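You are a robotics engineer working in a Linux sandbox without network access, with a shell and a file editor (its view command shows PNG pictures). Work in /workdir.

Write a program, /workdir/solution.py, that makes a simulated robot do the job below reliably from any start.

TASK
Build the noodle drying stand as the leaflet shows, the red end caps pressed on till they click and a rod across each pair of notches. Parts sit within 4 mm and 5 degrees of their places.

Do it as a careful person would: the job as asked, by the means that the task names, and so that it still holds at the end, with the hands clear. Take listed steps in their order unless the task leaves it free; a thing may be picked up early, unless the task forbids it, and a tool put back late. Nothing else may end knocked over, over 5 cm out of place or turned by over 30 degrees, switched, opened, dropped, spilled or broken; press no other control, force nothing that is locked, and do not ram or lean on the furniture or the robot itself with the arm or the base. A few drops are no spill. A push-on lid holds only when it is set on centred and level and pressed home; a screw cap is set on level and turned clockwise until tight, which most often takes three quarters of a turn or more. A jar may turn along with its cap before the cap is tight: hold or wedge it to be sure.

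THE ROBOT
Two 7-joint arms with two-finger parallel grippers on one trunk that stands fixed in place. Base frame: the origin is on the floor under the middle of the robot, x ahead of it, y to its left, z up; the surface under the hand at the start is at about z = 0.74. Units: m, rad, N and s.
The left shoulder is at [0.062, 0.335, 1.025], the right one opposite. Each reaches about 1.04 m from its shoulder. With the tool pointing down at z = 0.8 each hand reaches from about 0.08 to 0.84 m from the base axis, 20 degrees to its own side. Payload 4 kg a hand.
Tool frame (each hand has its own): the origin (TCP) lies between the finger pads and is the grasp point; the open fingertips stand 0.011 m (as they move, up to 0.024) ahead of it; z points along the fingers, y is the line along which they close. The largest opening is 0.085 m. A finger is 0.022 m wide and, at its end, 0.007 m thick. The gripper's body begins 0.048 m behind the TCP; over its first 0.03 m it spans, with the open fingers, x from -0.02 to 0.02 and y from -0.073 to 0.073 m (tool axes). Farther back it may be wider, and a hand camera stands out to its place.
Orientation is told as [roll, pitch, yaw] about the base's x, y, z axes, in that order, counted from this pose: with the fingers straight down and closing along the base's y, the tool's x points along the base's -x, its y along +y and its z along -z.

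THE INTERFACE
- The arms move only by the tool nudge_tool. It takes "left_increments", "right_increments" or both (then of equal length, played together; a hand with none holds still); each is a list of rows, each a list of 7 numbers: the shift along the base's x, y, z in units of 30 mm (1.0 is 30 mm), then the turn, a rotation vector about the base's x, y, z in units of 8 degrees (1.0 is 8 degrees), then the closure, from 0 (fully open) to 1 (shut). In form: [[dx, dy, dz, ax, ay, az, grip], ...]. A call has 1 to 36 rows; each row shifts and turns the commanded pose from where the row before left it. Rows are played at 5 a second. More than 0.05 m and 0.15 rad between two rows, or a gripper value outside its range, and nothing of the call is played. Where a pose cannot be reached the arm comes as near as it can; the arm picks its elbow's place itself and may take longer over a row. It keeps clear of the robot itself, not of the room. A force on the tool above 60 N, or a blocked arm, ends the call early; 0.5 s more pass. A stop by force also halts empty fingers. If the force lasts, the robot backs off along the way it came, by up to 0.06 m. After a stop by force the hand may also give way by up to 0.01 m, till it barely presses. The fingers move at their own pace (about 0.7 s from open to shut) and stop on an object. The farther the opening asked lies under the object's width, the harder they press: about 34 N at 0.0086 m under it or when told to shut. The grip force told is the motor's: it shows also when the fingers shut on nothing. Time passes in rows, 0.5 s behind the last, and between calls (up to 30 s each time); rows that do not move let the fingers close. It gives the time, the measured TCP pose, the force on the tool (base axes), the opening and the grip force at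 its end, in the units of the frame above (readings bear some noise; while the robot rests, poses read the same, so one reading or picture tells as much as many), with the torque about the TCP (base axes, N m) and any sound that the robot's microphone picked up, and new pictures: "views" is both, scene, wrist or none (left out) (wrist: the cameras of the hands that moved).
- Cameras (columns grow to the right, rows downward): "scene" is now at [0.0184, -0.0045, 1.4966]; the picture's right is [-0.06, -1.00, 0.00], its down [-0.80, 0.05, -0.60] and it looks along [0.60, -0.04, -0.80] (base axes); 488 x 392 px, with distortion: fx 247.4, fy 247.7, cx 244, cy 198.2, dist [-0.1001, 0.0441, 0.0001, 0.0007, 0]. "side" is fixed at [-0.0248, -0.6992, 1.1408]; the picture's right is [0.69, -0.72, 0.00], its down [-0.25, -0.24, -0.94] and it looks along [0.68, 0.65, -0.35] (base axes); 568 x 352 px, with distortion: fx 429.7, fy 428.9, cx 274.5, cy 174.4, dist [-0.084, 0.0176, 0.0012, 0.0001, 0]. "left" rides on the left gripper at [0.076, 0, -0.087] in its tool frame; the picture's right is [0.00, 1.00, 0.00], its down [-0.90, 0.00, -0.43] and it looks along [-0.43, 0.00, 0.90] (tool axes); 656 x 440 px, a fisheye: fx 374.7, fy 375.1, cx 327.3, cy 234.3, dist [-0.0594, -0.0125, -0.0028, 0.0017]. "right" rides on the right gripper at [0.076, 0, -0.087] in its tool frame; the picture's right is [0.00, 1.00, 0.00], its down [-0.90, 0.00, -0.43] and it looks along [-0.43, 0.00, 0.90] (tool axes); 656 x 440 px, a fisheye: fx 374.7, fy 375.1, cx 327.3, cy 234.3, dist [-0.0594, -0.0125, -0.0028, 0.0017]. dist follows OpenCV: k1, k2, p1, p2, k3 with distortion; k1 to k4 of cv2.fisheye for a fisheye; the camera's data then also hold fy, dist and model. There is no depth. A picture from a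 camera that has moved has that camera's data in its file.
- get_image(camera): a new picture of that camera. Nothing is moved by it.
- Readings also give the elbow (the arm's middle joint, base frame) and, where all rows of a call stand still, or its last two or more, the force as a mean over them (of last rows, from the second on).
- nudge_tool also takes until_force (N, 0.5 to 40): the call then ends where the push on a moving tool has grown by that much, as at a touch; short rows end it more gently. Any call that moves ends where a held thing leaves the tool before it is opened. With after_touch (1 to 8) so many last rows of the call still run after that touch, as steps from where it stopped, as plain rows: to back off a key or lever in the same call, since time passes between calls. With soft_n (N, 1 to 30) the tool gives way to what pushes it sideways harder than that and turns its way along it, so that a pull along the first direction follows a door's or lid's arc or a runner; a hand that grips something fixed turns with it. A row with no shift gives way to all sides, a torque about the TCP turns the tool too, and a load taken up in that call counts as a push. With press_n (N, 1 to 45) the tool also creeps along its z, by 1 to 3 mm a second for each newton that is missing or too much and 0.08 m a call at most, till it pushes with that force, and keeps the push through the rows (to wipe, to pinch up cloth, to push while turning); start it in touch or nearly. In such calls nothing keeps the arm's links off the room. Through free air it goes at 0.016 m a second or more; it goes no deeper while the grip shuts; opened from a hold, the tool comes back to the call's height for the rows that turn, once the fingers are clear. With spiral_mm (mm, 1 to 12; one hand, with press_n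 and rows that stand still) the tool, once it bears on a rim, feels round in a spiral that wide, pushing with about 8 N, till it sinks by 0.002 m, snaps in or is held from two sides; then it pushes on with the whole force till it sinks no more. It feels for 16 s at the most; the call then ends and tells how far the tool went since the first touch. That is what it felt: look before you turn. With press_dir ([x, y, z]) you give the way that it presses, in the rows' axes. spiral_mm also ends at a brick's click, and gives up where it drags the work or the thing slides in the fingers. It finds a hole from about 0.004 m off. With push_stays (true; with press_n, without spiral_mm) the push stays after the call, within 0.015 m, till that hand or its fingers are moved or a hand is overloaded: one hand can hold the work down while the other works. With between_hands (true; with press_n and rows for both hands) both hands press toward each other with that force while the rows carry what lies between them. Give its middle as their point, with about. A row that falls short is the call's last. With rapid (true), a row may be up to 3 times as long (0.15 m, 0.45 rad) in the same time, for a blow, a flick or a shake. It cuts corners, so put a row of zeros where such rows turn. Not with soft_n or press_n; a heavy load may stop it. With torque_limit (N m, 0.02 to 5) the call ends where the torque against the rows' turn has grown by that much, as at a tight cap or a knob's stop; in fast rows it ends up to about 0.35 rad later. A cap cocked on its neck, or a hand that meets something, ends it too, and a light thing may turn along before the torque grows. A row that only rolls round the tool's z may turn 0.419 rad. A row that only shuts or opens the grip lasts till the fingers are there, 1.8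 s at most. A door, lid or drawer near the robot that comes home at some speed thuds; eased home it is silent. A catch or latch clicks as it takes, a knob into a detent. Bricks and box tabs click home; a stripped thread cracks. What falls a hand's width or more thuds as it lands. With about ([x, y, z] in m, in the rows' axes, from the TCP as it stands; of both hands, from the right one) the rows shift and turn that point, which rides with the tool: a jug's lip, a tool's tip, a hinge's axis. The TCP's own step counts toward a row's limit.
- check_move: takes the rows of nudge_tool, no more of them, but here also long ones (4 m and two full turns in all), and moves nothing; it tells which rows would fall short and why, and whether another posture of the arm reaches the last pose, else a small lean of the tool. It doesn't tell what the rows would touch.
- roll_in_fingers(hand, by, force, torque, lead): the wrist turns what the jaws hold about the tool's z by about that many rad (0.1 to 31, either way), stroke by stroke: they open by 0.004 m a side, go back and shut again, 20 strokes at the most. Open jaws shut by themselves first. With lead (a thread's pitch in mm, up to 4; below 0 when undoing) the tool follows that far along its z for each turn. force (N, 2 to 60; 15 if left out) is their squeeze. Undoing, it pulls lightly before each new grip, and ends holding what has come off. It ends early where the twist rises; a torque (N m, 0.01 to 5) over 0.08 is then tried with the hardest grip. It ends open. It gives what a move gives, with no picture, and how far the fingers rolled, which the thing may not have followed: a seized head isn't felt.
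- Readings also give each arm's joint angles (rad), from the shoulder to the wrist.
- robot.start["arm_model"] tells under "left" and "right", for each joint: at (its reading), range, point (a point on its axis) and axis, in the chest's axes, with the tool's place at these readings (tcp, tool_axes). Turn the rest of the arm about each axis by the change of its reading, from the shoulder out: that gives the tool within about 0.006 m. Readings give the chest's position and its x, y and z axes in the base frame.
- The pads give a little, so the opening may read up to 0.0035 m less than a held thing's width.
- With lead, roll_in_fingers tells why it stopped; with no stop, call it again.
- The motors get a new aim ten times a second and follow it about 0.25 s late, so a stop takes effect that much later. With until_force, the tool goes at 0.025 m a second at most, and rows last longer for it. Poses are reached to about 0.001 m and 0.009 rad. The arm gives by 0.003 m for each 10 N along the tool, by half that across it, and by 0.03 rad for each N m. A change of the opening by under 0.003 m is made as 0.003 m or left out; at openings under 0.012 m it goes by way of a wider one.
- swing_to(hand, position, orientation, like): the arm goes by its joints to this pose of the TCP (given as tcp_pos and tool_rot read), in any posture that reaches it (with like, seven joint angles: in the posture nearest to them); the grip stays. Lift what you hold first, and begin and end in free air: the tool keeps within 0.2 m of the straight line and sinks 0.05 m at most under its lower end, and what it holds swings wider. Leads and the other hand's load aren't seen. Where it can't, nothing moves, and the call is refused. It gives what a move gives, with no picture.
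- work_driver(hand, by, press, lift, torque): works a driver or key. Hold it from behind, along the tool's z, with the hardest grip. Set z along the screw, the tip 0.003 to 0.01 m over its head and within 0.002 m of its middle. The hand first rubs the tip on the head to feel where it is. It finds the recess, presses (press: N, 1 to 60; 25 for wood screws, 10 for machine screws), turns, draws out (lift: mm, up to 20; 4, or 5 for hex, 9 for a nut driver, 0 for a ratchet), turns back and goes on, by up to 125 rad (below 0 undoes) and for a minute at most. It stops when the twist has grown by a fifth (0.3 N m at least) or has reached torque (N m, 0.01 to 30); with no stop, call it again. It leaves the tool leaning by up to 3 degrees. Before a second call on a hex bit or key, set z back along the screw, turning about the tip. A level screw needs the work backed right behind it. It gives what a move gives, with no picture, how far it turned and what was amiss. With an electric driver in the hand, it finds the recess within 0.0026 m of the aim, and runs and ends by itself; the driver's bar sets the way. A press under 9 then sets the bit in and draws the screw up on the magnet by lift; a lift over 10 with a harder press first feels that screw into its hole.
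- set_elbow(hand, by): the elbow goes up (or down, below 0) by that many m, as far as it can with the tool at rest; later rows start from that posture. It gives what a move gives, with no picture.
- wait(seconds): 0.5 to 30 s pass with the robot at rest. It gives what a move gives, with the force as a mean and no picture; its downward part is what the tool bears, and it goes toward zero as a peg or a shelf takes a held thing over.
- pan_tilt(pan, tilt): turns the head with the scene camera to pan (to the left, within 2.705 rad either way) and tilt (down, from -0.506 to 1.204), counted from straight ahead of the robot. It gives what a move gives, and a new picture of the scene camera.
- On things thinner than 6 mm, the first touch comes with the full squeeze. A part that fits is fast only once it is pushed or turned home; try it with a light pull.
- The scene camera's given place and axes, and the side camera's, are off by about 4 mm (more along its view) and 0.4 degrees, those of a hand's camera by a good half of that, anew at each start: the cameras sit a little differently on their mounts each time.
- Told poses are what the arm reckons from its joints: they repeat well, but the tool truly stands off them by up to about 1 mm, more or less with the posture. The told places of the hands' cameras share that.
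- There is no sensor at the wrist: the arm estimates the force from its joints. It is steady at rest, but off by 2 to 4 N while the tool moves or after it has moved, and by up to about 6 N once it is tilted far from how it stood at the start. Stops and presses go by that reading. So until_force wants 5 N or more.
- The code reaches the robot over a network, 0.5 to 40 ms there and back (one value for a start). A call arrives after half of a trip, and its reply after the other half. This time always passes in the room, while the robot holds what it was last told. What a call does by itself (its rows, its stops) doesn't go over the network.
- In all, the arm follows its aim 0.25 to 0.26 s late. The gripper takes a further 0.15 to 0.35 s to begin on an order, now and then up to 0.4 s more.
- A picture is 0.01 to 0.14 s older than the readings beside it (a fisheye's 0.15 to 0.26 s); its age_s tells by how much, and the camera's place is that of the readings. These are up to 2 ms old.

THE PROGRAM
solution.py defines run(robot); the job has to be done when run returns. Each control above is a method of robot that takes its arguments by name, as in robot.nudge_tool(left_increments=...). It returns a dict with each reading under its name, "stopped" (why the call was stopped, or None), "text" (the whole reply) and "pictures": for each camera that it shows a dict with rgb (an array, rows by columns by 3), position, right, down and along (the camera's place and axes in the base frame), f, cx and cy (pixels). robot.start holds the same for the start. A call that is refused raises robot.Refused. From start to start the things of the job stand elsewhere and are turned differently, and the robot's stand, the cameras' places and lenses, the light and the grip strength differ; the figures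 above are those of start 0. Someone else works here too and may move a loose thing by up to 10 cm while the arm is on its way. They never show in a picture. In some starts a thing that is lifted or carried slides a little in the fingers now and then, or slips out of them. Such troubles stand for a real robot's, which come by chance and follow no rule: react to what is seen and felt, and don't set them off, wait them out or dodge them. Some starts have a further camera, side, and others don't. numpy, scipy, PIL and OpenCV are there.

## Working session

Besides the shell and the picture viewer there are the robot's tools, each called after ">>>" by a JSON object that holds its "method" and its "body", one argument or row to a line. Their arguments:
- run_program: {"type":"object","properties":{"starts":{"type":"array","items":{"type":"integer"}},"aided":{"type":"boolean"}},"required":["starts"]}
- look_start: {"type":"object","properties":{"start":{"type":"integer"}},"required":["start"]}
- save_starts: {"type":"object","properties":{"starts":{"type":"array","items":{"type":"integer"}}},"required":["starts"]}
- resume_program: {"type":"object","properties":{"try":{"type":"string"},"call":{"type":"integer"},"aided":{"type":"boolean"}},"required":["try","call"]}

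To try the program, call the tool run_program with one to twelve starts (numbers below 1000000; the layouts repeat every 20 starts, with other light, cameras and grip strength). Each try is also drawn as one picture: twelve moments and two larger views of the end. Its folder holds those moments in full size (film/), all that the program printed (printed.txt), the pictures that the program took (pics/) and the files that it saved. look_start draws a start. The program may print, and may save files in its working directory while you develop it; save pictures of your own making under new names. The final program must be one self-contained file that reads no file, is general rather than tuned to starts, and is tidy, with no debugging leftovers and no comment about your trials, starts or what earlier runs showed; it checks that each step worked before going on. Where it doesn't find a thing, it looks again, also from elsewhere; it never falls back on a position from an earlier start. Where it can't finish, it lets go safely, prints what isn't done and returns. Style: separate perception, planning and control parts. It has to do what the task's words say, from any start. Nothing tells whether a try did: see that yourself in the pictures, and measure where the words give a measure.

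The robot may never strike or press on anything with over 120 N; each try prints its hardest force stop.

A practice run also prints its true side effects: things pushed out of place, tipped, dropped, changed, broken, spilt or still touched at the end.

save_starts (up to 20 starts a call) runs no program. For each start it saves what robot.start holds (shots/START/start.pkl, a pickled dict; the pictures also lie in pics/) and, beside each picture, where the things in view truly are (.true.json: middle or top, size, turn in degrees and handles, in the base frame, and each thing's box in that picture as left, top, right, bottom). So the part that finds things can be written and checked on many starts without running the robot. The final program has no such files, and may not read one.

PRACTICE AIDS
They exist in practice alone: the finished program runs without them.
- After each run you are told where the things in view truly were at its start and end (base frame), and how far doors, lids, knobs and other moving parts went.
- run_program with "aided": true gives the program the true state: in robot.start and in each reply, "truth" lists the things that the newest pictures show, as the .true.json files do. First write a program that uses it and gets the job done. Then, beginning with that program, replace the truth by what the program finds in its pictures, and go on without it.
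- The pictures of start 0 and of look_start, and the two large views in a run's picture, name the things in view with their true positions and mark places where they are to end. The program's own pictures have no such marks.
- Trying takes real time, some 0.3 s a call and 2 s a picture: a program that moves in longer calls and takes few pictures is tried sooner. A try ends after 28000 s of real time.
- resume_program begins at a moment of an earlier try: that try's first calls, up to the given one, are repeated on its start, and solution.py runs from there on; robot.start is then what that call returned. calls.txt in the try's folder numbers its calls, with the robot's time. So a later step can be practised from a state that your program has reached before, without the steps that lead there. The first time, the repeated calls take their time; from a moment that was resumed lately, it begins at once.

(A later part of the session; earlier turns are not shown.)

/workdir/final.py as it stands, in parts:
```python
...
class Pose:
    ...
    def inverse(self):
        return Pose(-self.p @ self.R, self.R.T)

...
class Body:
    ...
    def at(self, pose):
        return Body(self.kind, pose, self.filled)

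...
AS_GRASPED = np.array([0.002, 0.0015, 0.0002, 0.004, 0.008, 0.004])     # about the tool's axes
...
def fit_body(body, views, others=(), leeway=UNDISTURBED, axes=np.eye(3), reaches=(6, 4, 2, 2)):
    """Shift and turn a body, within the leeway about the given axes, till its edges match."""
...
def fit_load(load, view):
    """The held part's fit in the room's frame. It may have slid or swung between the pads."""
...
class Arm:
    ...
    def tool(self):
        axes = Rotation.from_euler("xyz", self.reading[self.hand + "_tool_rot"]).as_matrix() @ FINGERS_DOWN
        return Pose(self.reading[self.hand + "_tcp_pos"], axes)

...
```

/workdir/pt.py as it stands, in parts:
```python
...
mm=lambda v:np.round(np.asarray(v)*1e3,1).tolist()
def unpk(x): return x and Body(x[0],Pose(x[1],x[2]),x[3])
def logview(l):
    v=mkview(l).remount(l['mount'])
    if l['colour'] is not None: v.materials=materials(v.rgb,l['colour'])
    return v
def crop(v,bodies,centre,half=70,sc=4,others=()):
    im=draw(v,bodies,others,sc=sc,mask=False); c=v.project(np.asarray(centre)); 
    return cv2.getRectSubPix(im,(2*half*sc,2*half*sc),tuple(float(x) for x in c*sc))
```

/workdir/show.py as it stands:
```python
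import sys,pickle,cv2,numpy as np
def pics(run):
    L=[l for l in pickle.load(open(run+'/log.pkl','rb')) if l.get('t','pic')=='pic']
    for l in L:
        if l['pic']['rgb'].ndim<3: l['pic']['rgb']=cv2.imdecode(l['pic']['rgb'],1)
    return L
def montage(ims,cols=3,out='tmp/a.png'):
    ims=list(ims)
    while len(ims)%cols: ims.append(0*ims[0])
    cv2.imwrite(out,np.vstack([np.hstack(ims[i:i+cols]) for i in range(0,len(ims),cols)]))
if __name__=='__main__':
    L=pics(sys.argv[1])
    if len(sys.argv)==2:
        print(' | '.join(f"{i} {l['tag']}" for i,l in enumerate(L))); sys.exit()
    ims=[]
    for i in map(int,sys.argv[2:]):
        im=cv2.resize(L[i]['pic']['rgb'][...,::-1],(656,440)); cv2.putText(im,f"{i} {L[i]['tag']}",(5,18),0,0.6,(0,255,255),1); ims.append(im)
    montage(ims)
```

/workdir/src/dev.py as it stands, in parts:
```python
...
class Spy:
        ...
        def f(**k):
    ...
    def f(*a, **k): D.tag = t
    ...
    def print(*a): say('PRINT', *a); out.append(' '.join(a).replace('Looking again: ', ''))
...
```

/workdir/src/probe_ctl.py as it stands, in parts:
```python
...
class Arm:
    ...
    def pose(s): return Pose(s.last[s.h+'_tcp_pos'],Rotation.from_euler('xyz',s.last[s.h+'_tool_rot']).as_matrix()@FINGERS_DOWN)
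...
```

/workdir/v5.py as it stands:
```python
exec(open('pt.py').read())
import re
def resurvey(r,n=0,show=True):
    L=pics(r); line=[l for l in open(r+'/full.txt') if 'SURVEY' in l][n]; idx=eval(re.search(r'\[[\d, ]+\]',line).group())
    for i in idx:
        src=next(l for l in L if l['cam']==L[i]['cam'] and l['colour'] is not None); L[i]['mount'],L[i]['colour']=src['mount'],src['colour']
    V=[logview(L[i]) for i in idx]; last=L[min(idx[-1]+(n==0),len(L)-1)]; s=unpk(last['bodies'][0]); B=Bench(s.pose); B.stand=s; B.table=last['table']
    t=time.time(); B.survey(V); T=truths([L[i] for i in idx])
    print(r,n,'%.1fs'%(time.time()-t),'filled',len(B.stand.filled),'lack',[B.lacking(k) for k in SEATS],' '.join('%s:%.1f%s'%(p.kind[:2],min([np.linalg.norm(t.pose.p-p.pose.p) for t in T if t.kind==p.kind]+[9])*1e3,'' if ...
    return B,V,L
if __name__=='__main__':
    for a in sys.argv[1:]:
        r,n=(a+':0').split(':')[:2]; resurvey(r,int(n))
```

>>> {"method": "run_program", "body": {
  "starts": [100,101,102,103,104,105,107,109],
  "aided": true
}}

```text
start 100: the program ran to its end; ended at 441 s after 216 calls; force stops 0; side effects: none; picture: runs/015_start100/film.png
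truly, at the start (base frame, m): wooden base middle [0.576, -0.102, 0.755], turned -93.0 degrees; post middle [0.658, -0.387, 0.831], turned -90.0 degrees; post middle [0.603, -0.387, 0.831], turned -90.0 degrees; post middle [0.548, -0.387, 0.831], turned -90.0 degrees; post middle [0.493, -0.387, 0.831], turned -90.0 degrees; notched rail middle [0.455, -0.122, 0.75], turned -87.0 degrees; notched rail middle [0.403, -0.025, 0.75], turned -90.0 degrees; noodle rod middle [0.555, 0.085, 0.758], turned -90.0 degrees; noodle rod middle [0.529, 0.119, 0.758], turned -91.0 degrees; noodle rod middle [0.533, 0.156, 0.758], turned -90.0 degrees; noodle rod middle [0.533, 0.19, 0.758], turned -90.0 degrees; noodle rod middle [0.533, 0.228, 0.758], turned -90.0 degrees; noodle rod middle [0.562, 0.31, 0.746], turned -95.0 degrees; red end cap middle [0.784, -0.343, 0.751], turned -34.0 degrees; red end cap middle [0.543, -0.286, 0.751], turned 85.0 degrees; red end cap middle [0.409, -0.278, 0.751], turned -101.0 degrees
truly, at the end (base frame, m): wooden base middle [0.576, -0.102, 0.755], turned -93.0 degrees; post middle [0.51, -0.22, 0.836], turned -94.0 degrees; post middle [0.629, -0.227, 0.836], turned -93.0 degrees; post middle [0.524, 0.024, 0.836], turned -93.0 degrees; post middle [0.644, 0.017, 0.836], turned -93.0 degrees; notched rail middle [0.637, -0.106, 0.905], turned -94.0 degrees; notched rail middle [0.401, -0.038, 0.75], turned -85.0 degrees; noodle rod middle [0.588, 0.082, 0.758], turned -90.0 degrees; noodle rod middle [0.529, 0.119, 0.758], turned -91.0 degrees; noodle rod middle [0.533, 0.156, 0.758], turned -90.0 degrees; noodle rod middle [0.533, 0.19, 0.758], turned -90.0 degrees; noodle rod middle [0.533, 0.228, 0.758], turned -90.0 degrees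; noodle rod middle [0.562, 0.31, 0.746], turned -95.0 degrees; red end cap middle [0.784, -0.343, 0.751], turned -34.0 degrees; red end cap middle [0.543, -0.286, 0.751], turned 85.0 degrees; red end cap middle [0.409, -0.278, 0.751], turned -101.0 degrees
a rail slipped out of the fingers. | a rail had to be drawn clear. | a rail had to be drawn clear. | Giving up: too many things went wrong. | Not done: rail 2, cap 1, cap 2, cap 3, cap 4, rod 1, rod 2, rod 3, rod 4, rod 5, rod 6. cpu 71 pics 70

start 101: the program ran to its end; ended at 825 s after 450 calls; force stops 0; side effects: none; picture: runs/015_start101/film.png
truly, at the start (base frame, m): wooden base middle [0.582, -0.039, 0.755], turned -94.0 degrees; post middle [0.658, -0.337, 0.831], turned -90.0 degrees; post middle [0.603, -0.337, 0.831], turned -90.0 degrees; post middle [0.548, -0.337, 0.831], turned -90.0 degrees; post middle [0.493, -0.337, 0.831], turned -90.0 degrees; notched rail middle [0.457, -0.049, 0.75], turned -89.0 degrees; notched rail middle [0.39, -0.083, 0.75], turned -90.0 degrees; noodle rod middle [0.526, 0.132, 0.758], turned -90.0 degrees; noodle rod middle [0.533, 0.17, 0.758], turned -90.0 degrees; noodle rod middle [0.533, 0.206, 0.758], turned -90.0 degrees; noodle rod middle [0.533, 0.24, 0.758], turned -90.0 degrees; noodle rod middle [0.515, 0.277, 0.758], turned -89.0 degrees; noodle rod middle [0.593, 0.34, 0.746], turned -93.0 degrees; red end cap middle [0.744, -0.334, 0.751], turned -53.0 degrees; red end cap middle [0.616, -0.221, 0.751], turned -91.0 degrees; red end cap middle [0.55, -0.22, 0.751], turned -88.0 degrees
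truly, at the end (base frame, m): wooden base middle [0.582, -0.039, 0.755], turned -94.0 degrees; post middle [0.513, -0.156, 0.836], turned -94.0 degrees; post middle [0.633, -0.165, 0.836], turned -94.0 degrees; post middle [0.532, 0.087, 0.836], turned -94.0 degrees; post middle [0.651, 0.078, 0.836], turned -91.0 degrees; notched rail middle [0.522, -0.035, 0.905], turned -94.0 degrees; notched rail middle [0.642, -0.044, 0.905], turned -94.0 degrees; noodle rod middle [0.589, 0.05, 0.913], turned -94.0 degrees; noodle rod middle [0.584, -0.021, 0.913], turned -94.0 degrees; noodle rod middle [0.58, -0.057, 0.913], turned -94.0 degrees; noodle rod middle [0.578, -0.093, 0.913], turned -94.0 degrees; noodle rod middle [0.575, -0.129, 0.913], turned -95.0 degrees; noodle rod middle [0.585, 0.015, 0.913], turned -94.0 degrees; red end cap middle [0.633, -0.165, 0.926], turned 3.0 degrees; red end cap middle [0.513, -0.156, 0.926], turned -95.0 degrees; red end cap middle [0.532, 0.087, 0.926], turned -91.0 degrees
a rail slipped out of the fingers. | a rail had to be drawn clear. | The stand is built. cpu 108 pics 118

start 102: the program ran to its end; ended at 364 s after 199 calls; force stops 0; side effects: dryer knob0 is still touched; picture: runs/015_start102/film.png
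truly, at the start (base frame, m): wooden base middle [0.628, 0.004, 0.755], turned -91.0 degrees; post middle [0.708, -0.287, 0.831], turned -90.0 degrees; post middle [0.653, -0.287, 0.831], turned -90.0 degrees; post middle [0.598, -0.287, 0.831], turned -90.0 degrees; post middle [0.543, -0.287, 0.831], turned -90.0 degrees; notched rail middle [0.508, 0.011, 0.75], turned -86.0 degrees; notched rail middle [0.452, -0.008, 0.75], turned -87.0 degrees; noodle rod middle [0.583, 0.184, 0.758], turned -90.0 degrees; noodle rod middle [0.583, 0.22, 0.758], turned -90.0 degrees; noodle rod middle [0.583, 0.256, 0.758], turned -90.0 degrees; noodle rod middle [0.583, 0.29, 0.758], turned -90.0 degrees; noodle rod middle [0.583, 0.328, 0.758], turned -90.0 degrees; noodle rod middle [0.56, 0.402, 0.746], turned -91.0 degrees; red end cap middle [0.651, -0.224, 0.751], turned -32.0 degrees; red end cap middle [0.599, -0.178, 0.751], turned 57.0 degrees; red end cap middle [0.55, -0.187, 0.751], turned -89.0 degrees
truly, at the end (base frame, m): wooden base middle [0.628, 0.004, 0.755], turned -91.0 degrees; post middle [0.566, -0.117, 0.836], turned -91.0 degrees; post middle [0.686, -0.119, 0.836], turned -90.0 degrees; post middle [0.57, 0.127, 0.836], turned -91.0 degrees; post middle [0.69, 0.125, 0.836], turned -90.0 degrees; notched rail middle [0.568, 0.004, 0.905], turned -91.0 degrees; notched rail middle [0.688, 0.003, 0.905], turned -91.0 degrees; noodle rod middle [0.583, 0.184, 0.758], turned -90.0 degrees; noodle rod middle [0.583, 0.22, 0.758], turned -90.0 degrees; noodle rod middle [0.583, 0.256, 0.758], turned -90.0 degrees; noodle rod middle [0.583, 0.29, 0.758], turned -90.0 degrees; noodle rod middle [0.583, 0.328, 0.758], turned -90.0 degrees; noodle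 rod middle [0.56, 0.402, 0.746], turned -91.0 degrees; red end cap middle [0.569, 0.129, 0.952], turned -32.0 degrees; red end cap middle [0.599, -0.178, 0.751], turned 57.0 degrees; red end cap middle [0.55, -0.187, 0.751], turned -89.0 degrees
a cap does not go into its seat. | no place was found to lay a cap down. | no place was found to lay a cap down. | Giving up: too many things went wrong. | On withdrawing: no place was found to lay a cap down. | On withdrawing: no place was found to lay a cap down. | On withdrawing: no place was found to lay a cap down. | Not done: cap 2, cap 3, cap 4, rod 1, rod 2, rod 3, rod 4, rod 5, rod 6. cpu 75 pics 51

start 103: the program ran to its end; ended at 702 s after 396 calls; force stops 0; side effects: none; picture: runs/015_start103/film.png
truly, at the start (base frame, m): wooden base middle [0.482, -0.115, 0.755], turned -86.0 degrees; post middle [0.558, -0.387, 0.831], turned -90.0 degrees; post middle [0.503, -0.387, 0.831], turned -90.0 degrees; post middle [0.448, -0.387, 0.831], turned -90.0 degrees; post middle [0.393, -0.387, 0.831], turned -90.0 degrees; notched rail middle [0.361, -0.097, 0.75], turned -90.0 degrees; notched rail middle [0.295, -0.124, 0.75], turned -87.0 degrees; noodle rod middle [0.433, 0.084, 0.758], turned -90.0 degrees; noodle rod middle [0.433, 0.12, 0.758], turned -90.0 degrees; noodle rod middle [0.433, 0.156, 0.758], turned -90.0 degrees; noodle rod middle [0.427, 0.192, 0.758], turned -91.0 degrees; noodle rod middle [0.433, 0.228, 0.758], turned -90.0 degrees; noodle rod middle [0.375, 0.296, 0.746], turned -107.0 degrees; red end cap middle [0.538, -0.342, 0.751], turned 18.0 degrees; red end cap middle [0.462, -0.304, 0.751], turned -82.0 degrees; red end cap middle [0.34, -0.317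, 0.751], turned 172.0 degrees
truly, at the end (base frame, m): wooden base middle [0.482, -0.115, 0.755], turned -86.0 degrees; post middle [0.55, -0.233, 0.836], turned -86.0 degrees; post middle [0.534, 0.01, 0.836], turned -86.0 degrees; post middle [0.414, 0.003, 0.836], turned -86.0 degrees; post middle [0.43, -0.24, 0.836], turned -86.0 degrees; notched rail middle [0.542, -0.111, 0.905], turned -86.0 degrees; notched rail middle [0.422, -0.119, 0.905], turned -86.0 degrees; noodle rod middle [0.479, -0.061, 0.913], turned -87.0 degrees; noodle rod middle [0.48, -0.097, 0.913], turned -86.0 degrees; noodle rod middle [0.483, -0.132, 0.913], turned -86.0 degrees; noodle rod middle [0.487, -0.169, 0.913], turned -86.0 degrees; noodle rod middle [0.487, -0.204, 0.913], turned -86.0 degrees; noodle rod middle [0.363, 0.373, 0.746], turned 64.0 degrees; red end cap middle [0.534, 0.01, 0.926], turned 21.0 degrees; red end cap middle [0.414, 0.003, 0.926], turned -78.0 degrees; red end cap middle [0.55, -0.232, 0.926], turned -95.0 degrees
the fingers did not close on a rod. | the fingers met something on their way to a rod. | the fingers met something on their way to a rod. | Giving up: too many things went wrong. | Not done: rod 6. cpu 65 pics 103

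start 104: the program did not end by itself; ended at 70 s after 44 calls; force stops 0; side effects: none; picture: runs/015_start104/film.png
truly, at the start (base frame, m): wooden base middle [0.537, -0.036, 0.755], turned -93.0 degrees; post middle [0.608, -0.337, 0.831], turned -90.0 degrees; post middle [0.553, -0.337, 0.831], turned -90.0 degrees; post middle [0.498, -0.337, 0.831], turned -90.0 degrees; post middle [0.443, -0.337, 0.831], turned -90.0 degrees; notched rail middle [0.409, -0.051, 0.75], turned -93.0 degrees; notched rail middle [0.332, -0.008, 0.75], turned -90.0 degrees; noodle rod middle [0.483, 0.134, 0.758], turned -90.0 degrees; noodle rod middle [0.471, 0.169, 0.758], turned -91.0 degrees; noodle rod middle [0.483, 0.206, 0.758], turned -90.0 degrees; noodle rod middle [0.483, 0.24, 0.758], turned -90.0 degrees; noodle rod middle [0.483, 0.278, 0.758], turned -90.0 degrees; noodle rod middle [0.506, 0.352, 0.746], turned -101.0 degrees; red end cap middle [0.613, -0.263, 0.751], turned 108.0 degrees; red end cap middle [0.568, -0.268, 0.751], turned -69.0 degrees; red end cap middle [0.478, -0.266, 0.751], turned 166.0 degrees
truly, at the end (base frame, m): wooden base middle [0.537, -0.036, 0.755], turned -93.0 degrees; post middle [0.608, -0.337, 0.831], turned -90.0 degrees; post middle [0.553, -0.337, 0.831], turned -90.0 degrees; post middle [0.498, -0.337, 0.831], turned -90.0 degrees; post middle [0.443, -0.337, 0.831], turned -90.0 degrees; notched rail middle [0.409, -0.051, 0.75], turned -93.0 degrees; notched rail middle [0.332, -0.008, 0.75], turned -90.0 degrees; noodle rod middle [0.483, 0.134, 0.758], turned -90.0 degrees; noodle rod middle [0.471, 0.169, 0.758], turned -91.0 degrees; noodle rod middle [0.483, 0.206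, 0.758], turned -90.0 degrees; noodle rod middle [0.483, 0.24, 0.758], turned -90.0 degrees; noodle rod middle [0.483, 0.278, 0.758], turned -90.0 degrees; noodle rod middle [0.506, 0.352, 0.746], turned -101.0 degrees; red end cap middle [0.613, -0.263, 0.751], turned 108.0 degrees; red end cap middle [0.568, -0.268, 0.751], turned -69.0 degrees; red end cap middle [0.478, -0.266, 0.751], turned 166.0 degrees

start 105: the program ran to its end; ended at 588 s after 344 calls; force stops 0; side effects: none; picture: runs/015_start105/film.png
truly, at the start (base frame, m): wooden base middle [0.434, 0.011, 0.755], turned -88.0 degrees; post middle [0.508, -0.287, 0.831], turned -90.0 degrees; post middle [0.453, -0.287, 0.831], turned -90.0 degrees; post middle [0.398, -0.287, 0.831], turned -90.0 degrees; post middle [0.343, -0.287, 0.831], turned -90.0 degrees; notched rail middle [0.301, -0.012, 0.75], turned -88.0 degrees; notched rail middle [0.247, 0.038, 0.75], turned 91.0 degrees; noodle rod middle [0.383, 0.184, 0.758], turned -90.0 degrees; noodle rod middle [0.375, 0.22, 0.758], turned -90.0 degrees; noodle rod middle [0.383, 0.256, 0.758], turned -90.0 degrees; noodle rod middle [0.383, 0.29, 0.758], turned -90.0 degrees; noodle rod middle [0.366, 0.327, 0.758], turned -89.0 degrees; noodle rod middle [0.392, 0.397, 0.746], turned -98.0 degrees; red end cap middle [0.632, -0.24, 0.751], turned -24.0 degrees; red end cap middle [0.271, -0.216, 0.751], turned -81.0 degrees; red end cap middle [0.358, -0.191, 0.751], turned -137.0 degrees
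truly, at the end (base frame, m): wooden base middle [0.434, 0.011, 0.755], turned -88.0 degrees; post middle [0.49, 0.135, 0.836], turned -87.0 degrees; post middle [0.37, 0.131, 0.836], turned -87.0 degrees; post middle [0.499, -0.108, 0.836], turned -87.0 degrees; post middle [0.379, -0.113, 0.836], turned -88.0 degrees; notched rail middle [0.494, 0.013, 0.905], turned -88.0 degrees; notched rail middle [0.375, 0.009, 0.905], turned 92.0 degrees; noodle rod middle [0.431, 0.101, 0.913], turned -88.0 degrees; noodle rod middle [0.433, 0.066, 0.913], turned -88.0 degrees; noodle rod middle [0.434, 0.029, 0.913], turned -88.0 degrees; noodle rod middle [0.435, -0.007, 0.913], turned -88.0 degrees; noodle rod middle [0.437, -0.043, 0.913], turned -88.0 degrees; noodle rod middle [0.437, -0.079, 0.913], turned -88.0 degrees; red end cap middle [0.379, -0.113, 0.926], turned 9.0 degrees; red end cap middle [0.499, -0.108, 0.926], turned 11.0 degrees; red end cap middle [0.37, 0.131, 0.926], turned -165.0 degrees
The stand is built. cpu 59 pics 79

start 107: the program ran to its end; ended at 670 s after 413 calls; force stops 0; side effects: none; picture: runs/015_start107/film.png
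truly, at the start (base frame, m): wooden base middle [0.477, -0.096, 0.755], turned -87.0 degrees; post middle [0.558, -0.387, 0.831], turned -90.0 degrees; post middle [0.503, -0.387, 0.831], turned -90.0 degrees; post middle [0.448, -0.387, 0.831], turned -90.0 degrees; post middle [0.393, -0.387, 0.831], turned -90.0 degrees; notched rail middle [0.355, -0.084, 0.75], turned -92.0 degrees; notched rail middle [0.301, -0.111, 0.75], turned -86.0 degrees; noodle rod middle [0.433, 0.084, 0.758], turned -90.0 degrees; noodle rod middle [0.433, 0.12, 0.758], turned -90.0 degrees; noodle rod middle [0.426, 0.154, 0.758], turned -90.0 degrees; noodle rod middle [0.433, 0.19, 0.758], turned -90.0 degrees; noodle rod middle [0.417, 0.227, 0.758], turned -90.0 degrees; noodle rod middle [0.431, 0.304, 0.746], turned -86.0 degrees; red end cap middle [0.562, -0.427, 0.751], turned -82.0 degrees; red end cap middle [0.498, -0.313, 0.751], turned -9.0 degrees; red end cap middle [0.344, -0.312, 0.751], turned -75.0 degrees
truly, at the end (base frame, m): wooden base middle [0.477, -0.096, 0.755], turned -87.0 degrees; post middle [0.543, -0.215, 0.836], turned -88.0 degrees; post middle [0.531, 0.029, 0.836], turned -87.0 degrees; post middle [0.411, 0.022, 0.836], turned -87.0 degrees; post middle [0.423, -0.221, 0.836], turned 63.0 degrees; notched rail middle [0.537, -0.093, 0.905], turned -87.0 degrees; notched rail middle [0.417, -0.1, 0.905], turned -87.0 degrees; noodle rod middle [0.472, -0.006, 0.913], turned -87.0 degrees; noodle rod middle [0.474, -0.043, 0.913], turned -87.0 degrees; noodle rod middle [0.476, -0.078, 0.913], turned -87.0 degrees; noodle rod middle [0.478, -0.115, 0.913], turned -87.0 degrees; noodle rod middle [0.479, -0.151, 0.913], turned -87.0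 degrees; noodle rod middle [0.481, -0.186, 0.913], turned -87.0 degrees; red end cap middle [0.411, 0.022, 0.926], turned -79.0 degrees; red end cap middle [0.531, 0.029, 0.926], turned -37.0 degrees; red end cap middle [0.543, -0.215, 0.926], turned -7.0 degrees
a post does not go into its seat. | The stand is built. cpu 65 pics 99

start 109: the program ran to its end; ended at 572 s after 347 calls; force stops 0; side effects: none; picture: runs/015_start109/film.png
truly, at the start (base frame, m): wooden base middle [0.533, -0.047, 0.755], turned -90.0 degrees; post middle [0.608, -0.337, 0.831], turned -90.0 degrees; post middle [0.553, -0.337, 0.831], turned -90.0 degrees; post middle [0.498, -0.337, 0.831], turned -90.0 degrees; post middle [0.443, -0.337, 0.831], turned -90.0 degrees; notched rail middle [0.417, -0.065, 0.75], turned -93.0 degrees; notched rail middle [0.345, -0.138, 0.75], turned -90.0 degrees; noodle rod middle [0.482, 0.132, 0.758], turned -90.0 degrees; noodle rod middle [0.47, 0.17, 0.758], turned -91.0 degrees; noodle rod middle [0.483, 0.206, 0.758], turned -90.0 degrees; noodle rod middle [0.544, 0.241, 0.758], turned -87.0 degrees; noodle rod middle [0.483, 0.278, 0.758], turned -90.0 degrees; noodle rod middle [0.483, 0.312, 0.758], turned -90.0 degrees; red end cap middle [0.568, -0.266, 0.751], turned -119.0 degrees; red end cap middle [0.396, -0.273, 0.751], turned 114.0 degrees; red end cap middle [0.458, -0.283, 0.751], turned -103.0 degrees
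truly, at the end (base frame, m): wooden base middle [0.533, -0.047, 0.755], turned -90.0 degrees; post middle [0.473, -0.169, 0.836], turned -90.0 degrees; post middle [0.473, 0.075, 0.836], turned -87.0 degrees; post middle [0.593, 0.075, 0.836], turned -89.0 degrees; post middle [0.593, -0.169, 0.836], turned -90.0 degrees; notched rail middle [0.473, -0.047, 0.905], turned -90.0 degrees; notched rail middle [0.593, -0.047, 0.905], turned -90.0 degrees; noodle rod middle [0.533, 0.043, 0.913], turned -90.0 degrees; noodle rod middle [0.532, 0.006, 0.913], turned -90.0 degrees; noodle rod middle [0.533, -0.03, 0.913], turned -90.0 degrees; noodle rod middle [0.533, -0.065, 0.913], turned -90.0 degrees; noodle rod middle [0.531, -0.101, 0.913], turned -90.0 degrees; noodle rod middle [0.533, -0.137, 0.913], turned -90.0 degrees; red end cap middle [0.473, 0.075, 0.926], turned -120.0 degrees; red end cap middle [0.593, -0.169, 0.926], turned 114.0 degrees; red end cap middle [0.593, 0.075, 0.926], turned -103.0 degrees
The stand is built. cpu 53 pics 81
```

```bash
cd /workdir; ls runs/015_start104; cat runs/015_start104/printed.txt | tail; tail -3 runs/015_start104/calls.txt; free -m; echo; cut -c1-215 runs/015_start100/full.txt | grep -v "look.*survey" | awk '$1>185' | grep -v "check_seat post" | head -60
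```

```text
calls.txt
film
film.png
pics
printed.txt
solution.py
42 66.6 s get_image
43 70.3 s nudge_tool
44 70.3 s get_image
               total        used        free      shared  buff/cache   available
Mem:            3984         329        3556          13         320        3654
Swap:              0           0           0

 185.9 c107     right 10 [0.4549, -0.1216, 0.7666] F [-1.2, 0.3, -1.3] w 0.0356  
 188.3 c109     right 3 [0.4556, -0.1213, 0.7751] F [-0.8, 0.7, -2.3] w 0.0221  
 192.6 c112   look 33 hover rail0 right
 192.6 c112   load 0.85 0.55 n53 [0.2, 0.2, -0.0] rot 0.0 terr [0.1, 0.9, -1.1] tilt 1 0.0s
 192.6 c112   refit_stand base 0.97 0.92 n111 [0.9, -0.3, -0.4] rot 0.1 terr [0.8, -0.1, -1.1] tilt 0
 192.6 c112   lined up at [0.636, -0.106, 0.921] lean [-0.0, -0.0] yaw -1.6
 197.1 c114     right 15 [0.6368, -0.1061, 0.9219] F [-1.0, 0.1, 1.9] w 0.0221  
 197.1 c114   lower True off [0.4, 0.3, 0.4]
 199.5 c117   look 34 done right
 199.5 c117   refit_stand base 0.97 0.74 n231 [0.0, 0.1, 0.7] rot 0.1 terr [0.8, 0.0, -0.4] tilt 0
 199.5 c117   check_seat rail 0.95 0.68 n87 [0.1, 0.5, -1.1] rot 0.2 terr [-0.1, 0.9, -1.5] tilt 0
 199.5 c117   choose 0.0s
 199.5 c117   choose 0.0s
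 199.5 c117   choose 0.0s
 199.5 c117 PICK right rail [0.404, -0.025, 0.749] [0.006, 1.0, -0.0] at [0.404, -0.025, 0.767] lean [0.0, 0.0] yaw -1.6 out [0.0, -0.0, 0.05] q [0.2, 0.8, -0.3, 0.9, 0.2, 1.5, 1.0]
 202.3 c119   look 35 pick rail right
 202.3 c119   pick rail 0.98 0.70 n94 [-0.7, 0.6, 0.3] rot 0.6 terr [0.1, 0.9, -0.9] tilt 0
 206.0 c121     right 11 [0.4038, -0.0231, 0.7662] F [-0.4, -0.7, -0.9] w 0.0353  
 208.4 c123     right 3 [0.4035, -0.0225, 0.7741] F [-2.4, -0.2, -2.2] w 0.0221  
 209.7 c124     right 3 [0.4035, -0.0232, 0.825] F [-0.7, -1.4, -1.4] w 0.0 stopped in row 3 (right hand): the held thing left the tool; the comma 
 209.7 c124 PRINT Looking again: a rail slipped out of the fingers.
 211.8 c125     wait 
 253.9 c148   refit_stand base 0.93 0.78 n3365 [-0.0, 0.7, -0.9] rot 0.1 
 253.9 c148   check_seat rail 0.86 0.60 n573 [0.7, -0.8, -0.6] rot 1.0 
 253.9 c148 SURVEY 8.4s [36, 37, 38, 39, 40, 41, 42, 43, 44, 45] filled 5 lacking [0, 0, 0, 0] [('rail', [0.462, -0.027, 0.749], 0.0)]
 253.9 c148   choose 0.0s
 253.9 c148   choose 0.0s
 253.9 c148   choose 0.6s
 253.9 c148   choose 3.4s
 274.4 c152     left 4 [0.4618, -0.0265, 0.784] F [0.4, -0.1, 0.9] w 0.0 stopped in row 4 (left hand): the force on the tool changed by as much 
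 279.7 c153     left 24 [0.423, -0.0517, 0.7839] F [1.3, 2.3, 7.8] w 0.0  
 281.6 c155 DRAGGED True
 281.6 c155 PRINT Looking again: a rail had to be drawn clear.
 283.6 c156     wait 
 325.2 c178   refit_stand base 0.93 0.84 n3364 [-0.2, -0.1, 0.0] rot 0.1 
 325.2 c178   check_seat rail 0.92 0.62 n561 [-0.2, -0.4, 0.7] rot 0.7 
 325.2 c178 SURVEY 6.5s [46, 47, 48, 49, 50, 51, 52, 53, 54, 55] filled 5 lacking [0, 0, 0, 0] [('rail', [0.424, -0.051, 0.749], 0.0)]
 358.8 c192   refit_stand base 0.92 0.81 n5189 [-0.1, -0.3, 0.6] rot 0.1 
 358.8 c192   check_seat rail 0.87 0.64 n1004 [0.3, -0.4, -0.1] rot 0.7 
 358.8 c192 SURVEY 9.2s [46, 47, 48, 49, 50, 51, 52, 53, 54, 55, 56, 57, 58, 59, 60, 61, 62] filled 5 lacking [0, 0, 0, 0] [('rail', [0.424, -0.051, 0.749], -0.0)]
 399.5 c207   refit_stand base 0.91 0.77 n7091 [0.0, 0.1, -0.2] rot 0.0 
 399.5 c207   check_seat rail 0.86 0.63 n1463 [0.7, -0.4, -0.5] rot 0.7 
 399.5 c207 SURVEY 12.7s [46, 47, 48, 49, 50, 51, 52, 53, 54, 55, 56, 57, 58, 59, 60, 61, 62, 63, 64, 65, 66, 67, 68, 69] filled 5 lacking [0, 0, 0, 0] [('rail', [0.424, -0.051, 0.749], -0.0)]
 399.5 c207   choose 0.0s
 399.5 c207   choose 0.0s
 399.5 c207   choose 2.6s
 399.5 c207   choose 4.2s
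 427.9 c211     left 5 [0.4239, -0.0517, 0.784] F [-0.1, 1.2, -0.4] w 0.0 stopped in row 5 (left hand): the force on the tool changed by as much 
 432.1 c212     left 18 [0.4003, -0.0384, 0.7838] F [3.3, -1.1, 8.3] w 0.0  
 433.9 c214 DRAGGED True
 433.9 c214 PRINT Looking again: a rail had to be drawn clear.
 433.9 c214 PRINT Giving up: too many things went wrong.
 435.9 c215     wait 
 440.6 c216 PRINT Not done: rail 2, cap 1, cap 2, cap 3, cap 4, rod 1, rod 2, rod 3, rod 4, rod 5, rod 6.
```

```bash
cd /workdir && cut -c1-190 runs/015_start102/full.txt | grep -v "look.*survey" | sed -n '/PICK.*cap/,$p' | grep -v "refit_stand" | head -50; grep CAM runs/015_start102/full.txt
```

```text
 230.3 c131 PICK right cap [0.48, -0.331, 0.749] [0.0, -0.0, 1.0] at [0.48, -0.339, 0.766] lean [0.5, 0.0] yaw -1.6 out [0.0, -0.0, 0.05] q [0.5, 0.8, -0.2, 0.9, 0.2, 1.4, 0.9]
 263.9 c133   look 38 pick cap right
 263.9 c133   pick cap 0.93 0.91 n28 [1.3, 2.4, 0.1] rot 0.0 terr [-69.1, -142.0, -1.8] tilt 0
 267.6 c135     right 11 [0.4805, -0.3367, 0.7658] F [0.9, 1.8, 2.0] w 0.0353  
 270.3 c137     right 3 [0.4806, -0.3374, 0.7738] F [0.5, 1.1, 0.2] w 0.022  
 276.1 c140   look 39 hover cap0 right
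 276.1 c140   load 0.93 0.91 n28 [-0.3, 0.9, -0.7] rot -2.8 terr [91.0, 302.8, 199.3] tilt 0 0.0s
 277.2 c142   look 40 hover cap0 right
 277.2 c142   load 0.93 0.91 n28 [-0.1, 0.1, -0.0] rot -0.0 terr [90.9, 304.4, 199.2] tilt 0 0.0s
 277.2 c142   lined up at [0.687, 0.118, 0.941] lean [0.52, -0.15] yaw -1.8
 280.4 c144     right 8 [0.6878, 0.1184, 0.9429] F [-0.1, 0.3, 3.9] w 0.022  
 280.4 c144   lower True off [0.7, 0.1, 1.9]
 284.3 c148   look 41 done right
 284.3 c148   check_seat cap 0.93 0.88 n24 [0.2, -0.4, 0.8] rot 0.1 terr [91.2, 304.3, 174.1] tilt 0
 284.3 c148 PRESS ('cap', 0)
 296.7 c153     left 3 [0.6902, 0.1274, 0.9624] F [1.0, 1.3, 2.0] w 0.0 stopped in row 3 (left hand): the force on the tool changed by as much 
 298.9 c154     left 8 [0.6914, 0.1261, 0.9617] F [1.3, 1.1, 14.6] w 0.0  
 301.0 c155     left 8 [0.6927, 0.125, 0.9607] F [0.7, 0.8, 28.3] w 0.0  ['heard: snap']
 302.9 c157   choose 0.0s
 302.9 c157   choose 0.0s
 302.9 c157   choose 8.8s
 302.9 c157 PICK right cap [0.652, -0.225, 0.749] [0.0, -0.0, 1.0] at [0.652, -0.23, 0.766] lean [0.25, 0.0] yaw -1.6 out [0.0, -0.0, 0.05] q [-0.5, 0.4, -0.2, 1.2, 0.1, 1.6, 1.9]
 318.0 c160   look 42 pick cap right
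 318.0 c160   pick cap 0.93 0.87 n37 [-0.2, 0.9, 0.2] rot 0.0 terr [0.9, -0.6, -1.7] tilt 0
 321.8 c162     right 11 [0.6524, -0.2287, 0.7653] F [-1.6, -0.7, 0.9] w 0.035  
 324.2 c164     right 3 [0.6517, -0.229, 0.7732] F [-0.5, 0.0, -0.8] w 0.022  
 329.4 c167   look 43 hover cap1 right
 329.4 c167   load 0.93 0.79 n28 [-3.1, 0.7, 2.1] rot -17.0 terr [0.3, -3.0, -4.8] tilt 0 0.5s
 332.1 c169   look 44 hover cap1 right
 332.1 c169   load 0.67 0.62 n28 [0.3, -0.0, -0.0] rot 0.0 terr [0.5, -1.4, -4.4] tilt 17 0.0s
 332.1 c169   lined up at [0.569, 0.121, 0.943] lean [0.54, 0.0] yaw -1.6
 335.0 c171     right 8 [0.5701, 0.1221, 0.9542] F [-0.5, 1.3, 0.9] w 0.022 stopped in row 7 (right hand): the force on the tool changed by as muc 
 335.0 c171   lower False off [0.6, 1.1, 11.2]
 336.9 c174   look 45 hover cap1 right
 336.9 c174   load 0.93 0.88 n24 [-0.4, 0.2, 0.1] rot -1.2 terr [0.8, -1.4, -5.6] tilt 16 0.0s
 336.9 c174   lined up at [0.569, 0.12, 0.943] lean [0.56, 0.0] yaw -1.6
 340.0 c176     right 9 [0.5697, 0.121, 0.9537] F [-0.4, 0.3, 0.0] w 0.022 stopped in row 8 (right hand): the force on the tool changed by as muc 
 340.0 c176   lower False off [0.6, 0.5, 10.3]
 341.9 c179   look 46 hover cap1 right
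 341.9 c179   load 0.93 0.66 n30 [2.1, -0.1, -3.8] rot -11.4 terr [1.0, -1.2, -1.4] tilt 14 0.5s
 343.6 c181   look 47 hover cap1 right
 343.6 c181   load 0.93 0.61 n30 [0.1, -0.1, 0.0] rot 0.1 terr [0.8, -1.4, -1.8] tilt 25 0.0s
 343.6 c181   lined up at [0.57, 0.118, 0.937] lean [0.76, 0.0] yaw -1.6
 346.4 c183     right 8 [0.5705, 0.1161, 0.9521] F [1.9, 0.5, 0.1] w 0.022 stopped in row 6 (right hand): the force on the tool changed by as muc 
 346.4 c183   lower False off [0.6, -2.3, 15.1]
 349.0 c186   look 48 hover cap1 right
 349.0 c186   load 0.93 0.68 n28 [0.2, 0.0, 0.0] rot 0.1 terr [1.2, -0.4, -2.1] tilt 25 0.0s
 349.0 c186   lined up at [0.57, 0.119, 0.937] lean [0.76, 0.0] yaw -1.6
 352.5 c188     right 9 [0.5696, 0.1227, 0.9533] F [0.3, 1.0, 2.0] w 0.022 stopped in row 6 (right hand): the force on the tool changed by as muc 
 352.5 c188   lower False off [-0.2, 3.9, 15.9]
  37.6 c23 CAM [-1.5, 1.2, 0.1, -0.3, 2.0, 1.8] terr [-0.2, -1.1, -1.5] tilt 0
  70.4 c44 CAM [0.4, -0.5, 0.2, -2.5, -2.5, -1.1] terr [0.0, -0.1, -1.9] tilt 0
```

```bash
cd /workdir; ls runs/015_start104/pics | wc -l; dmesg 2>/dev/null | tail -3; cat > v8.py <<'E'
exec(open('v5.py').read().split("if __name__")[0])
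import resource
print('before',resource.getrusage(0).ru_maxrss//1024)
B,V,L=resurvey('runs/015_start109',0)
print('MB',resource.getrusage(0).ru_maxrss//1024, 'logs', sum(l['pic']['rgb'].nbytes for l in L)//2**20)
E
python v8.py; cut -c1-230 runs/015_start103/full.txt | grep -v "look.*survey" | grep -v check_seat | awk '$1>500' | head -30
cat > v1.py <<'E'
exec(open('pt.py').read())
L=pics('runs/015_start102'); ims=[]
for i in (39,43,45):
    l=L[i]; v=logview(l); b=unpk(l['load']); g=fit_body(b.at(v.tool@b.pose),[v],(),AS_GRASPED,v.tool.R,(8,6,4,2)); f=fit_load(b,v)
    print(i,'%.2f %.2f'%(g.sides,g.ends),mm((v.tool.inverse()@g.pose).p-b.pose.p),'%.2f %.2f'%(f.sides,f.ends))
    ims+=[crop(v,[g.body],g.pose.p,55),crop(v,[f.body],g.pose.p,55)]
montage(ims[::2]+ims[1::2])
E
python v1.py
```

```text
50
before 85
runs/015_start109 0 12.9s filled 0 lack [0, 0, 0, 0] ra:1.8 ra:2.1 po:1.1 po:1.1 po:1.3 po:1.2 ca:1.9 ca:1.8 ca:1.7 ca:50.8 ro:0.9 ro:1.8 ro:1.2 ro:1.8 ro:1.5 ro:1.1
MB 746 logs 66
 545.7 c327   refit_stand base 0.80 0.64 n4608 [0.4, 1.1, 0.9] rot 0.2 
 545.7 c327 SURVEY 2.6s [67, 68, 69, 70, 71, 72, 73, 74, 75, 76] filled 15 lacking [0, 0, 0, 0] [('rod', [0.362, 0.371, 0.748], -0.1)]
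 545.7 c327   choose 0.0s
 545.7 c327   choose 0.0s
 545.7 c327   choose 2.7s
 545.7 c327 PICK left rod [0.362, 0.371, 0.748] [-0.885, 0.462, -0.056] at [0.346, 0.38, 0.767] lean [0.12, 0.22] yaw -0.5 out [0.0, 0.0, 0.05] q [-0.7, 0.5, -0.5, 1.1, 0.2, 1.6, 1.8]
 563.1 c332   look 77 pick rod left
 563.1 c332   pick rod 0.88 0.85 n63 [1.2, 2.0, -0.2] rot 1.7 terr [0.3, 0.3, 1.4] tilt 90
 565.0 c334     left 11 [0.346, 0.3808, 0.7977] F [-0.2, -1.8, -0.2] w 0.0248 stopped in row 2 (left hand): the force on the tool changed by as much 
 565.0 c334 PRINT Looking again: the fingers met something on their way to a rod.
 604.8 c357   refit_stand base 0.78 0.64 n4657 [-0.0, 0.4, -0.1] rot 0.1 
 604.8 c357 SURVEY 7.1s [78, 79, 80, 81, 82, 83, 84, 85, 86, 87] filled 14 lacking [0, 0, 0, 0] [('rod', [0.364, 0.372, 0.745], 0.0), ('rod', [0.484, -0.133, 0.914], 0.0)]
 639.3 c371   refit_stand base 0.77 0.66 n6786 [-0.0, -0.5, 0.7] rot 0.1 
 639.3 c371 SURVEY 3.4s [78, 79, 80, 81, 82, 83, 84, 85, 86, 87, 88, 89, 90, 91, 92, 93, 94] filled 15 lacking [0, 0, 0, 0] [('rod', [0.364, 0.372, 0.745], 0.0)]
 675.4 c387   refit_stand base 0.77 0.65 n9596 [0.0, 0.3, -0.4] rot 0.0 
 675.4 c387 SURVEY 4.8s [78, 79, 80, 81, 82, 83, 84, 85, 86, 87, 88, 89, 90, 91, 92, 93, 94, 95, 96, 97, 98, 99, 100, 101] filled 15 lacking [0, 0, 0, 0] [('rod', [0.364, 0.373, 0.745], -0.0)]
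 675.4 c387   choose 0.0s
 675.4 c387   choose 0.0s
 675.4 c387   choose 1.0s
 675.4 c387 PICK left rod [0.364, 0.373, 0.745] [-0.898, 0.441, -0.0] at [0.351, 0.379, 0.767] lean [0.22, 0.45] yaw -0.5 out [0.0, 0.0, 0.05] q [-0.3, 0.2, -0.3, 1.7, 0.1, 1.2, -0.0]
 688.4 c390   look 102 pick rod left
 688.4 c390   pick rod 0.82 0.79 n57 [-0.8, 0.7, -0.1] rot 0.1 terr [0.2, 0.2, -0.7] tilt 90
 690.6 c392     left 11 [0.3507, 0.3792, 0.7934] F [-0.4, -0.6, -1.5] w 0.0248 stopped in row 4 (left hand): the force on the tool changed by as much 
 690.6 c392 PRINT Looking again: the fingers met something on their way to a rod.
 690.6 c392 PRINT Giving up: too many things went wrong.
 702.2 c396 PRINT Not done: rod 6.
39 0.93 0.69 [-0.6, 0.7, -0.0] 0.93 0.90
43 0.47 0.83 [0.7, 0.7, 0.0] 0.93 0.71
45 0.60 0.56 [0.2, -0.2, -0.0] 0.93 0.87
```

View /workdir/tmp/a.png

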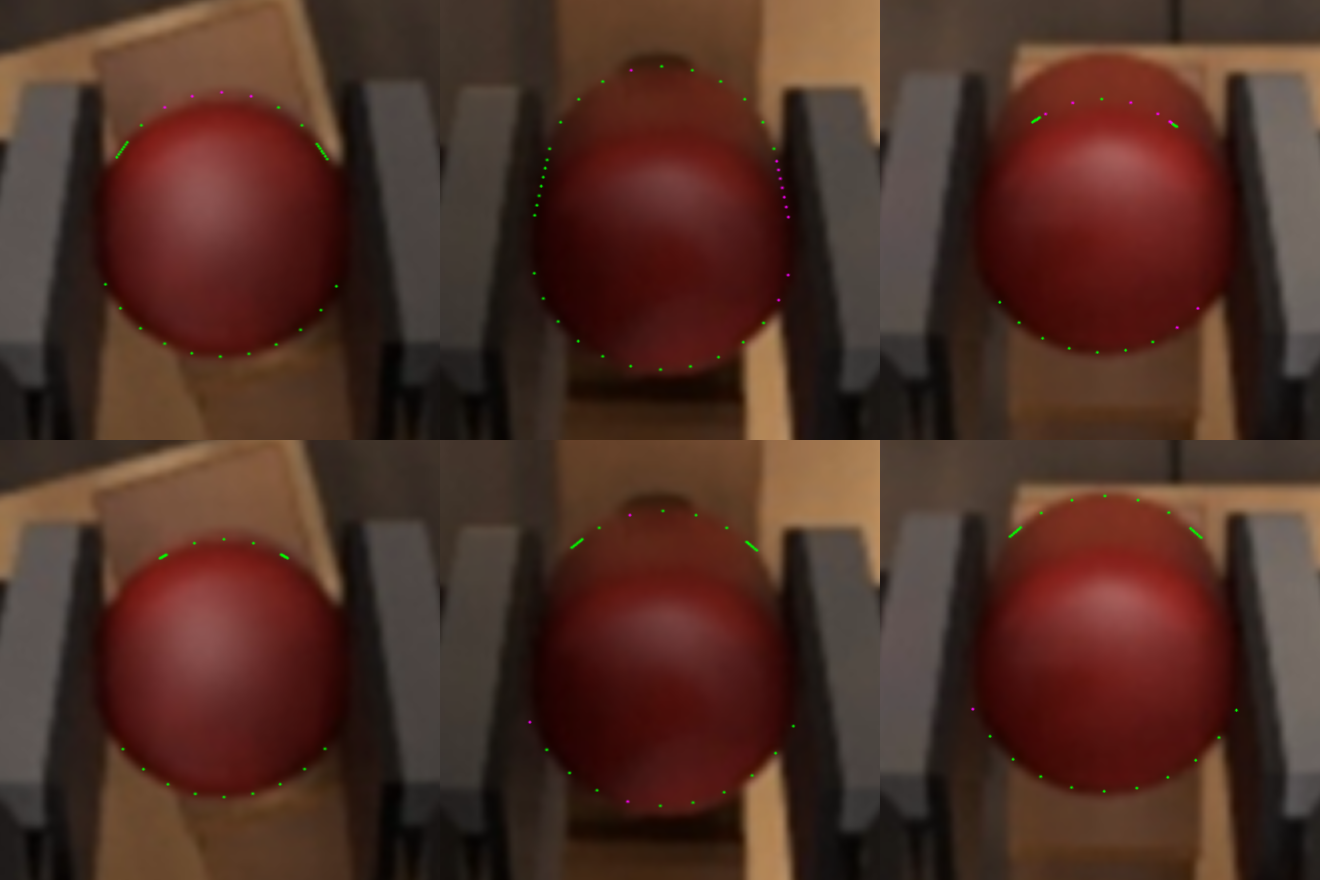

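```bash
cd /workdir && cut -c1-230 runs/015_start103/full.txt | awk '$1>470 && $1<512' | grep -v "look.*survey" | tail -8; python show.py runs/015_start103 66 68 77 102 69 70; echo; grep -B4 -A1 "slipped" runs/015_start101/full.txt | cut -c1-200;  grep -E "SURVEY|DRAG" runs/015_start101/full.txt | cut -c1-10,60-250 | tail -n +2; for s in 100 101 103 105 107 109; do echo $s; grep -E " load " runs/015_start$s/full.txt | python3 -c "
import sys,re
for l in sys.stdin:
    v=eval(re.search(r'\[.*?\]',l).group()); r=float(re.search(r'rot (\S+)',l).group(1))
    if abs(v[0])>1.8 or abs(v[2])>1.8 or abs(r)>2: print(l.rstrip()[:150])
"; grep -E "lower False" runs/015_start$s/full.txt | wc -l; done
```

```text
 482.9 c296   choose 0.0s
 482.9 c296   choose 0.0s
 482.9 c296   choose 0.7s
 482.9 c296 PICK left rod [0.374, 0.295, 0.745] [-0.959, 0.285, -0.0] at [0.357, 0.301, 0.767] lean [0.07, 0.24] yaw -0.3 out [0.0, 0.0, 0.05] q [0.5, 0.6, -0.2, 1.3, -0.1, 1.1, -0.6]
 491.2 c298   look 66 pick rod left
 491.2 c298   pick rod 0.98 0.85 n65 [1.2, 0.6, -0.2] rot 0.1 terr [0.7, -0.0, -0.8] tilt 90
 494.6 c300     left 10 [0.3588, 0.3001, 0.7669] F [-1.3, -0.7, -0.5] w 0.0256  
 497.5 c302 PRINT Looking again: the fingers did not close on a rod.

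 224.2 c129   pick rail 0.98 0.69 n100 [0.3, 0.3, -0.2] rot 0.1 terr [0.3, -0.4, -1.8] tilt 0
 227.9 c131     right 11 [0.4572, -0.0489, 0.7655] F [-0.2, 0.4, 1.1] w 0.0352  
 230.4 c133     right 3 [0.4576, -0.0494, 0.774] F [-1.1, -0.1, -0.9] w 0.0221  
 231.7 c134     right 3 [0.4569, -0.0493, 0.8238] F [-0.1, -0.3, 0.7] w 0.0 stopped in row 3 (right hand): the held thing left the tool; the comma 
 231.7 c134 PRINT Looking again: a rail slipped out of the fingers.
 233.7 c135     wait 
 275.4 c15, 47] filled 5 lacking [0, 0, 0, 0] [('rail', [0.472, -0.048, 0.748], -0.0)]
 298.8 c16
 342.9 c18, 57] filled 5 lacking [0, 0, 0, 0] [('rail', [0.444, -0.048, 0.748], 0.0)]
 376.9 c20, 57, 58, 59, 60, 61, 62, 63, 64] filled 5 lacking [0, 0, 0, 0] [('rail', [0.444, -0.048, 0.748], 0.0)]
 419.2 c216, 57, 58, 59, 60, 61, 62, 63, 64, 65, 66, 67, 68, 69, 70, 71] filled 5 lacking [0, 0, 0, 0] [('rail', [0.444, -0.048, 0.748], 0.0)]
 821.7 c44 115, 116, 117] filled 16 lacking [0, 0, 0, 0] []
100
0
101
 485.4 c243   load 0.93 0.62 n31 [-3.7, 0.6, 3.6] rot -14.6 terr [37.1, 295.0, 195.1] tilt 0 0.5s
4
103
 355.9 c212   load 0.60 0.87 n38 [-0.4, 1.1, 1.8] rot 4.7 terr [-122.0, -7.5, 23.1] tilt 0 0.5s
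 476.2 c289   load 0.71 0.74 n68 [-0.0, 0.2, 3.6] rot 2.8 terr [-0.2, -1.8, -6.4] tilt 90 0.5s
0
105
1
107
 187.8 c121   load 0.94 0.73 n103 [-3.1, 0.0, -1.0] rot -3.1 terr [0.2, -1.2, -0.3] tilt 3 0.6s
 424.2 c255   load 0.93 0.52 n33 [-3.7, 0.9, 3.9] rot -14.0 terr [-1.0, 3.3, -4.9] tilt 0 0.6s
 426.9 c257   load 0.93 0.64 n32 [11.8, -0.2, -14.7] rot -16.4 terr [-0.9, -1.6, 13.1] tilt 14 0.6s
 431.6 c261   load 0.93 0.88 n31 [-5.8, -0.1, 9.4] rot 2.4 terr [-0.5, 0.0, -0.8] tilt 11 0.5s
6
109
 140.4 c78   load 0.86 0.56 n110 [-2.9, -0.1, 8.3] rot -3.9 terr [-0.2, -1.5, -9.9] tilt 3 0.6s
2
```

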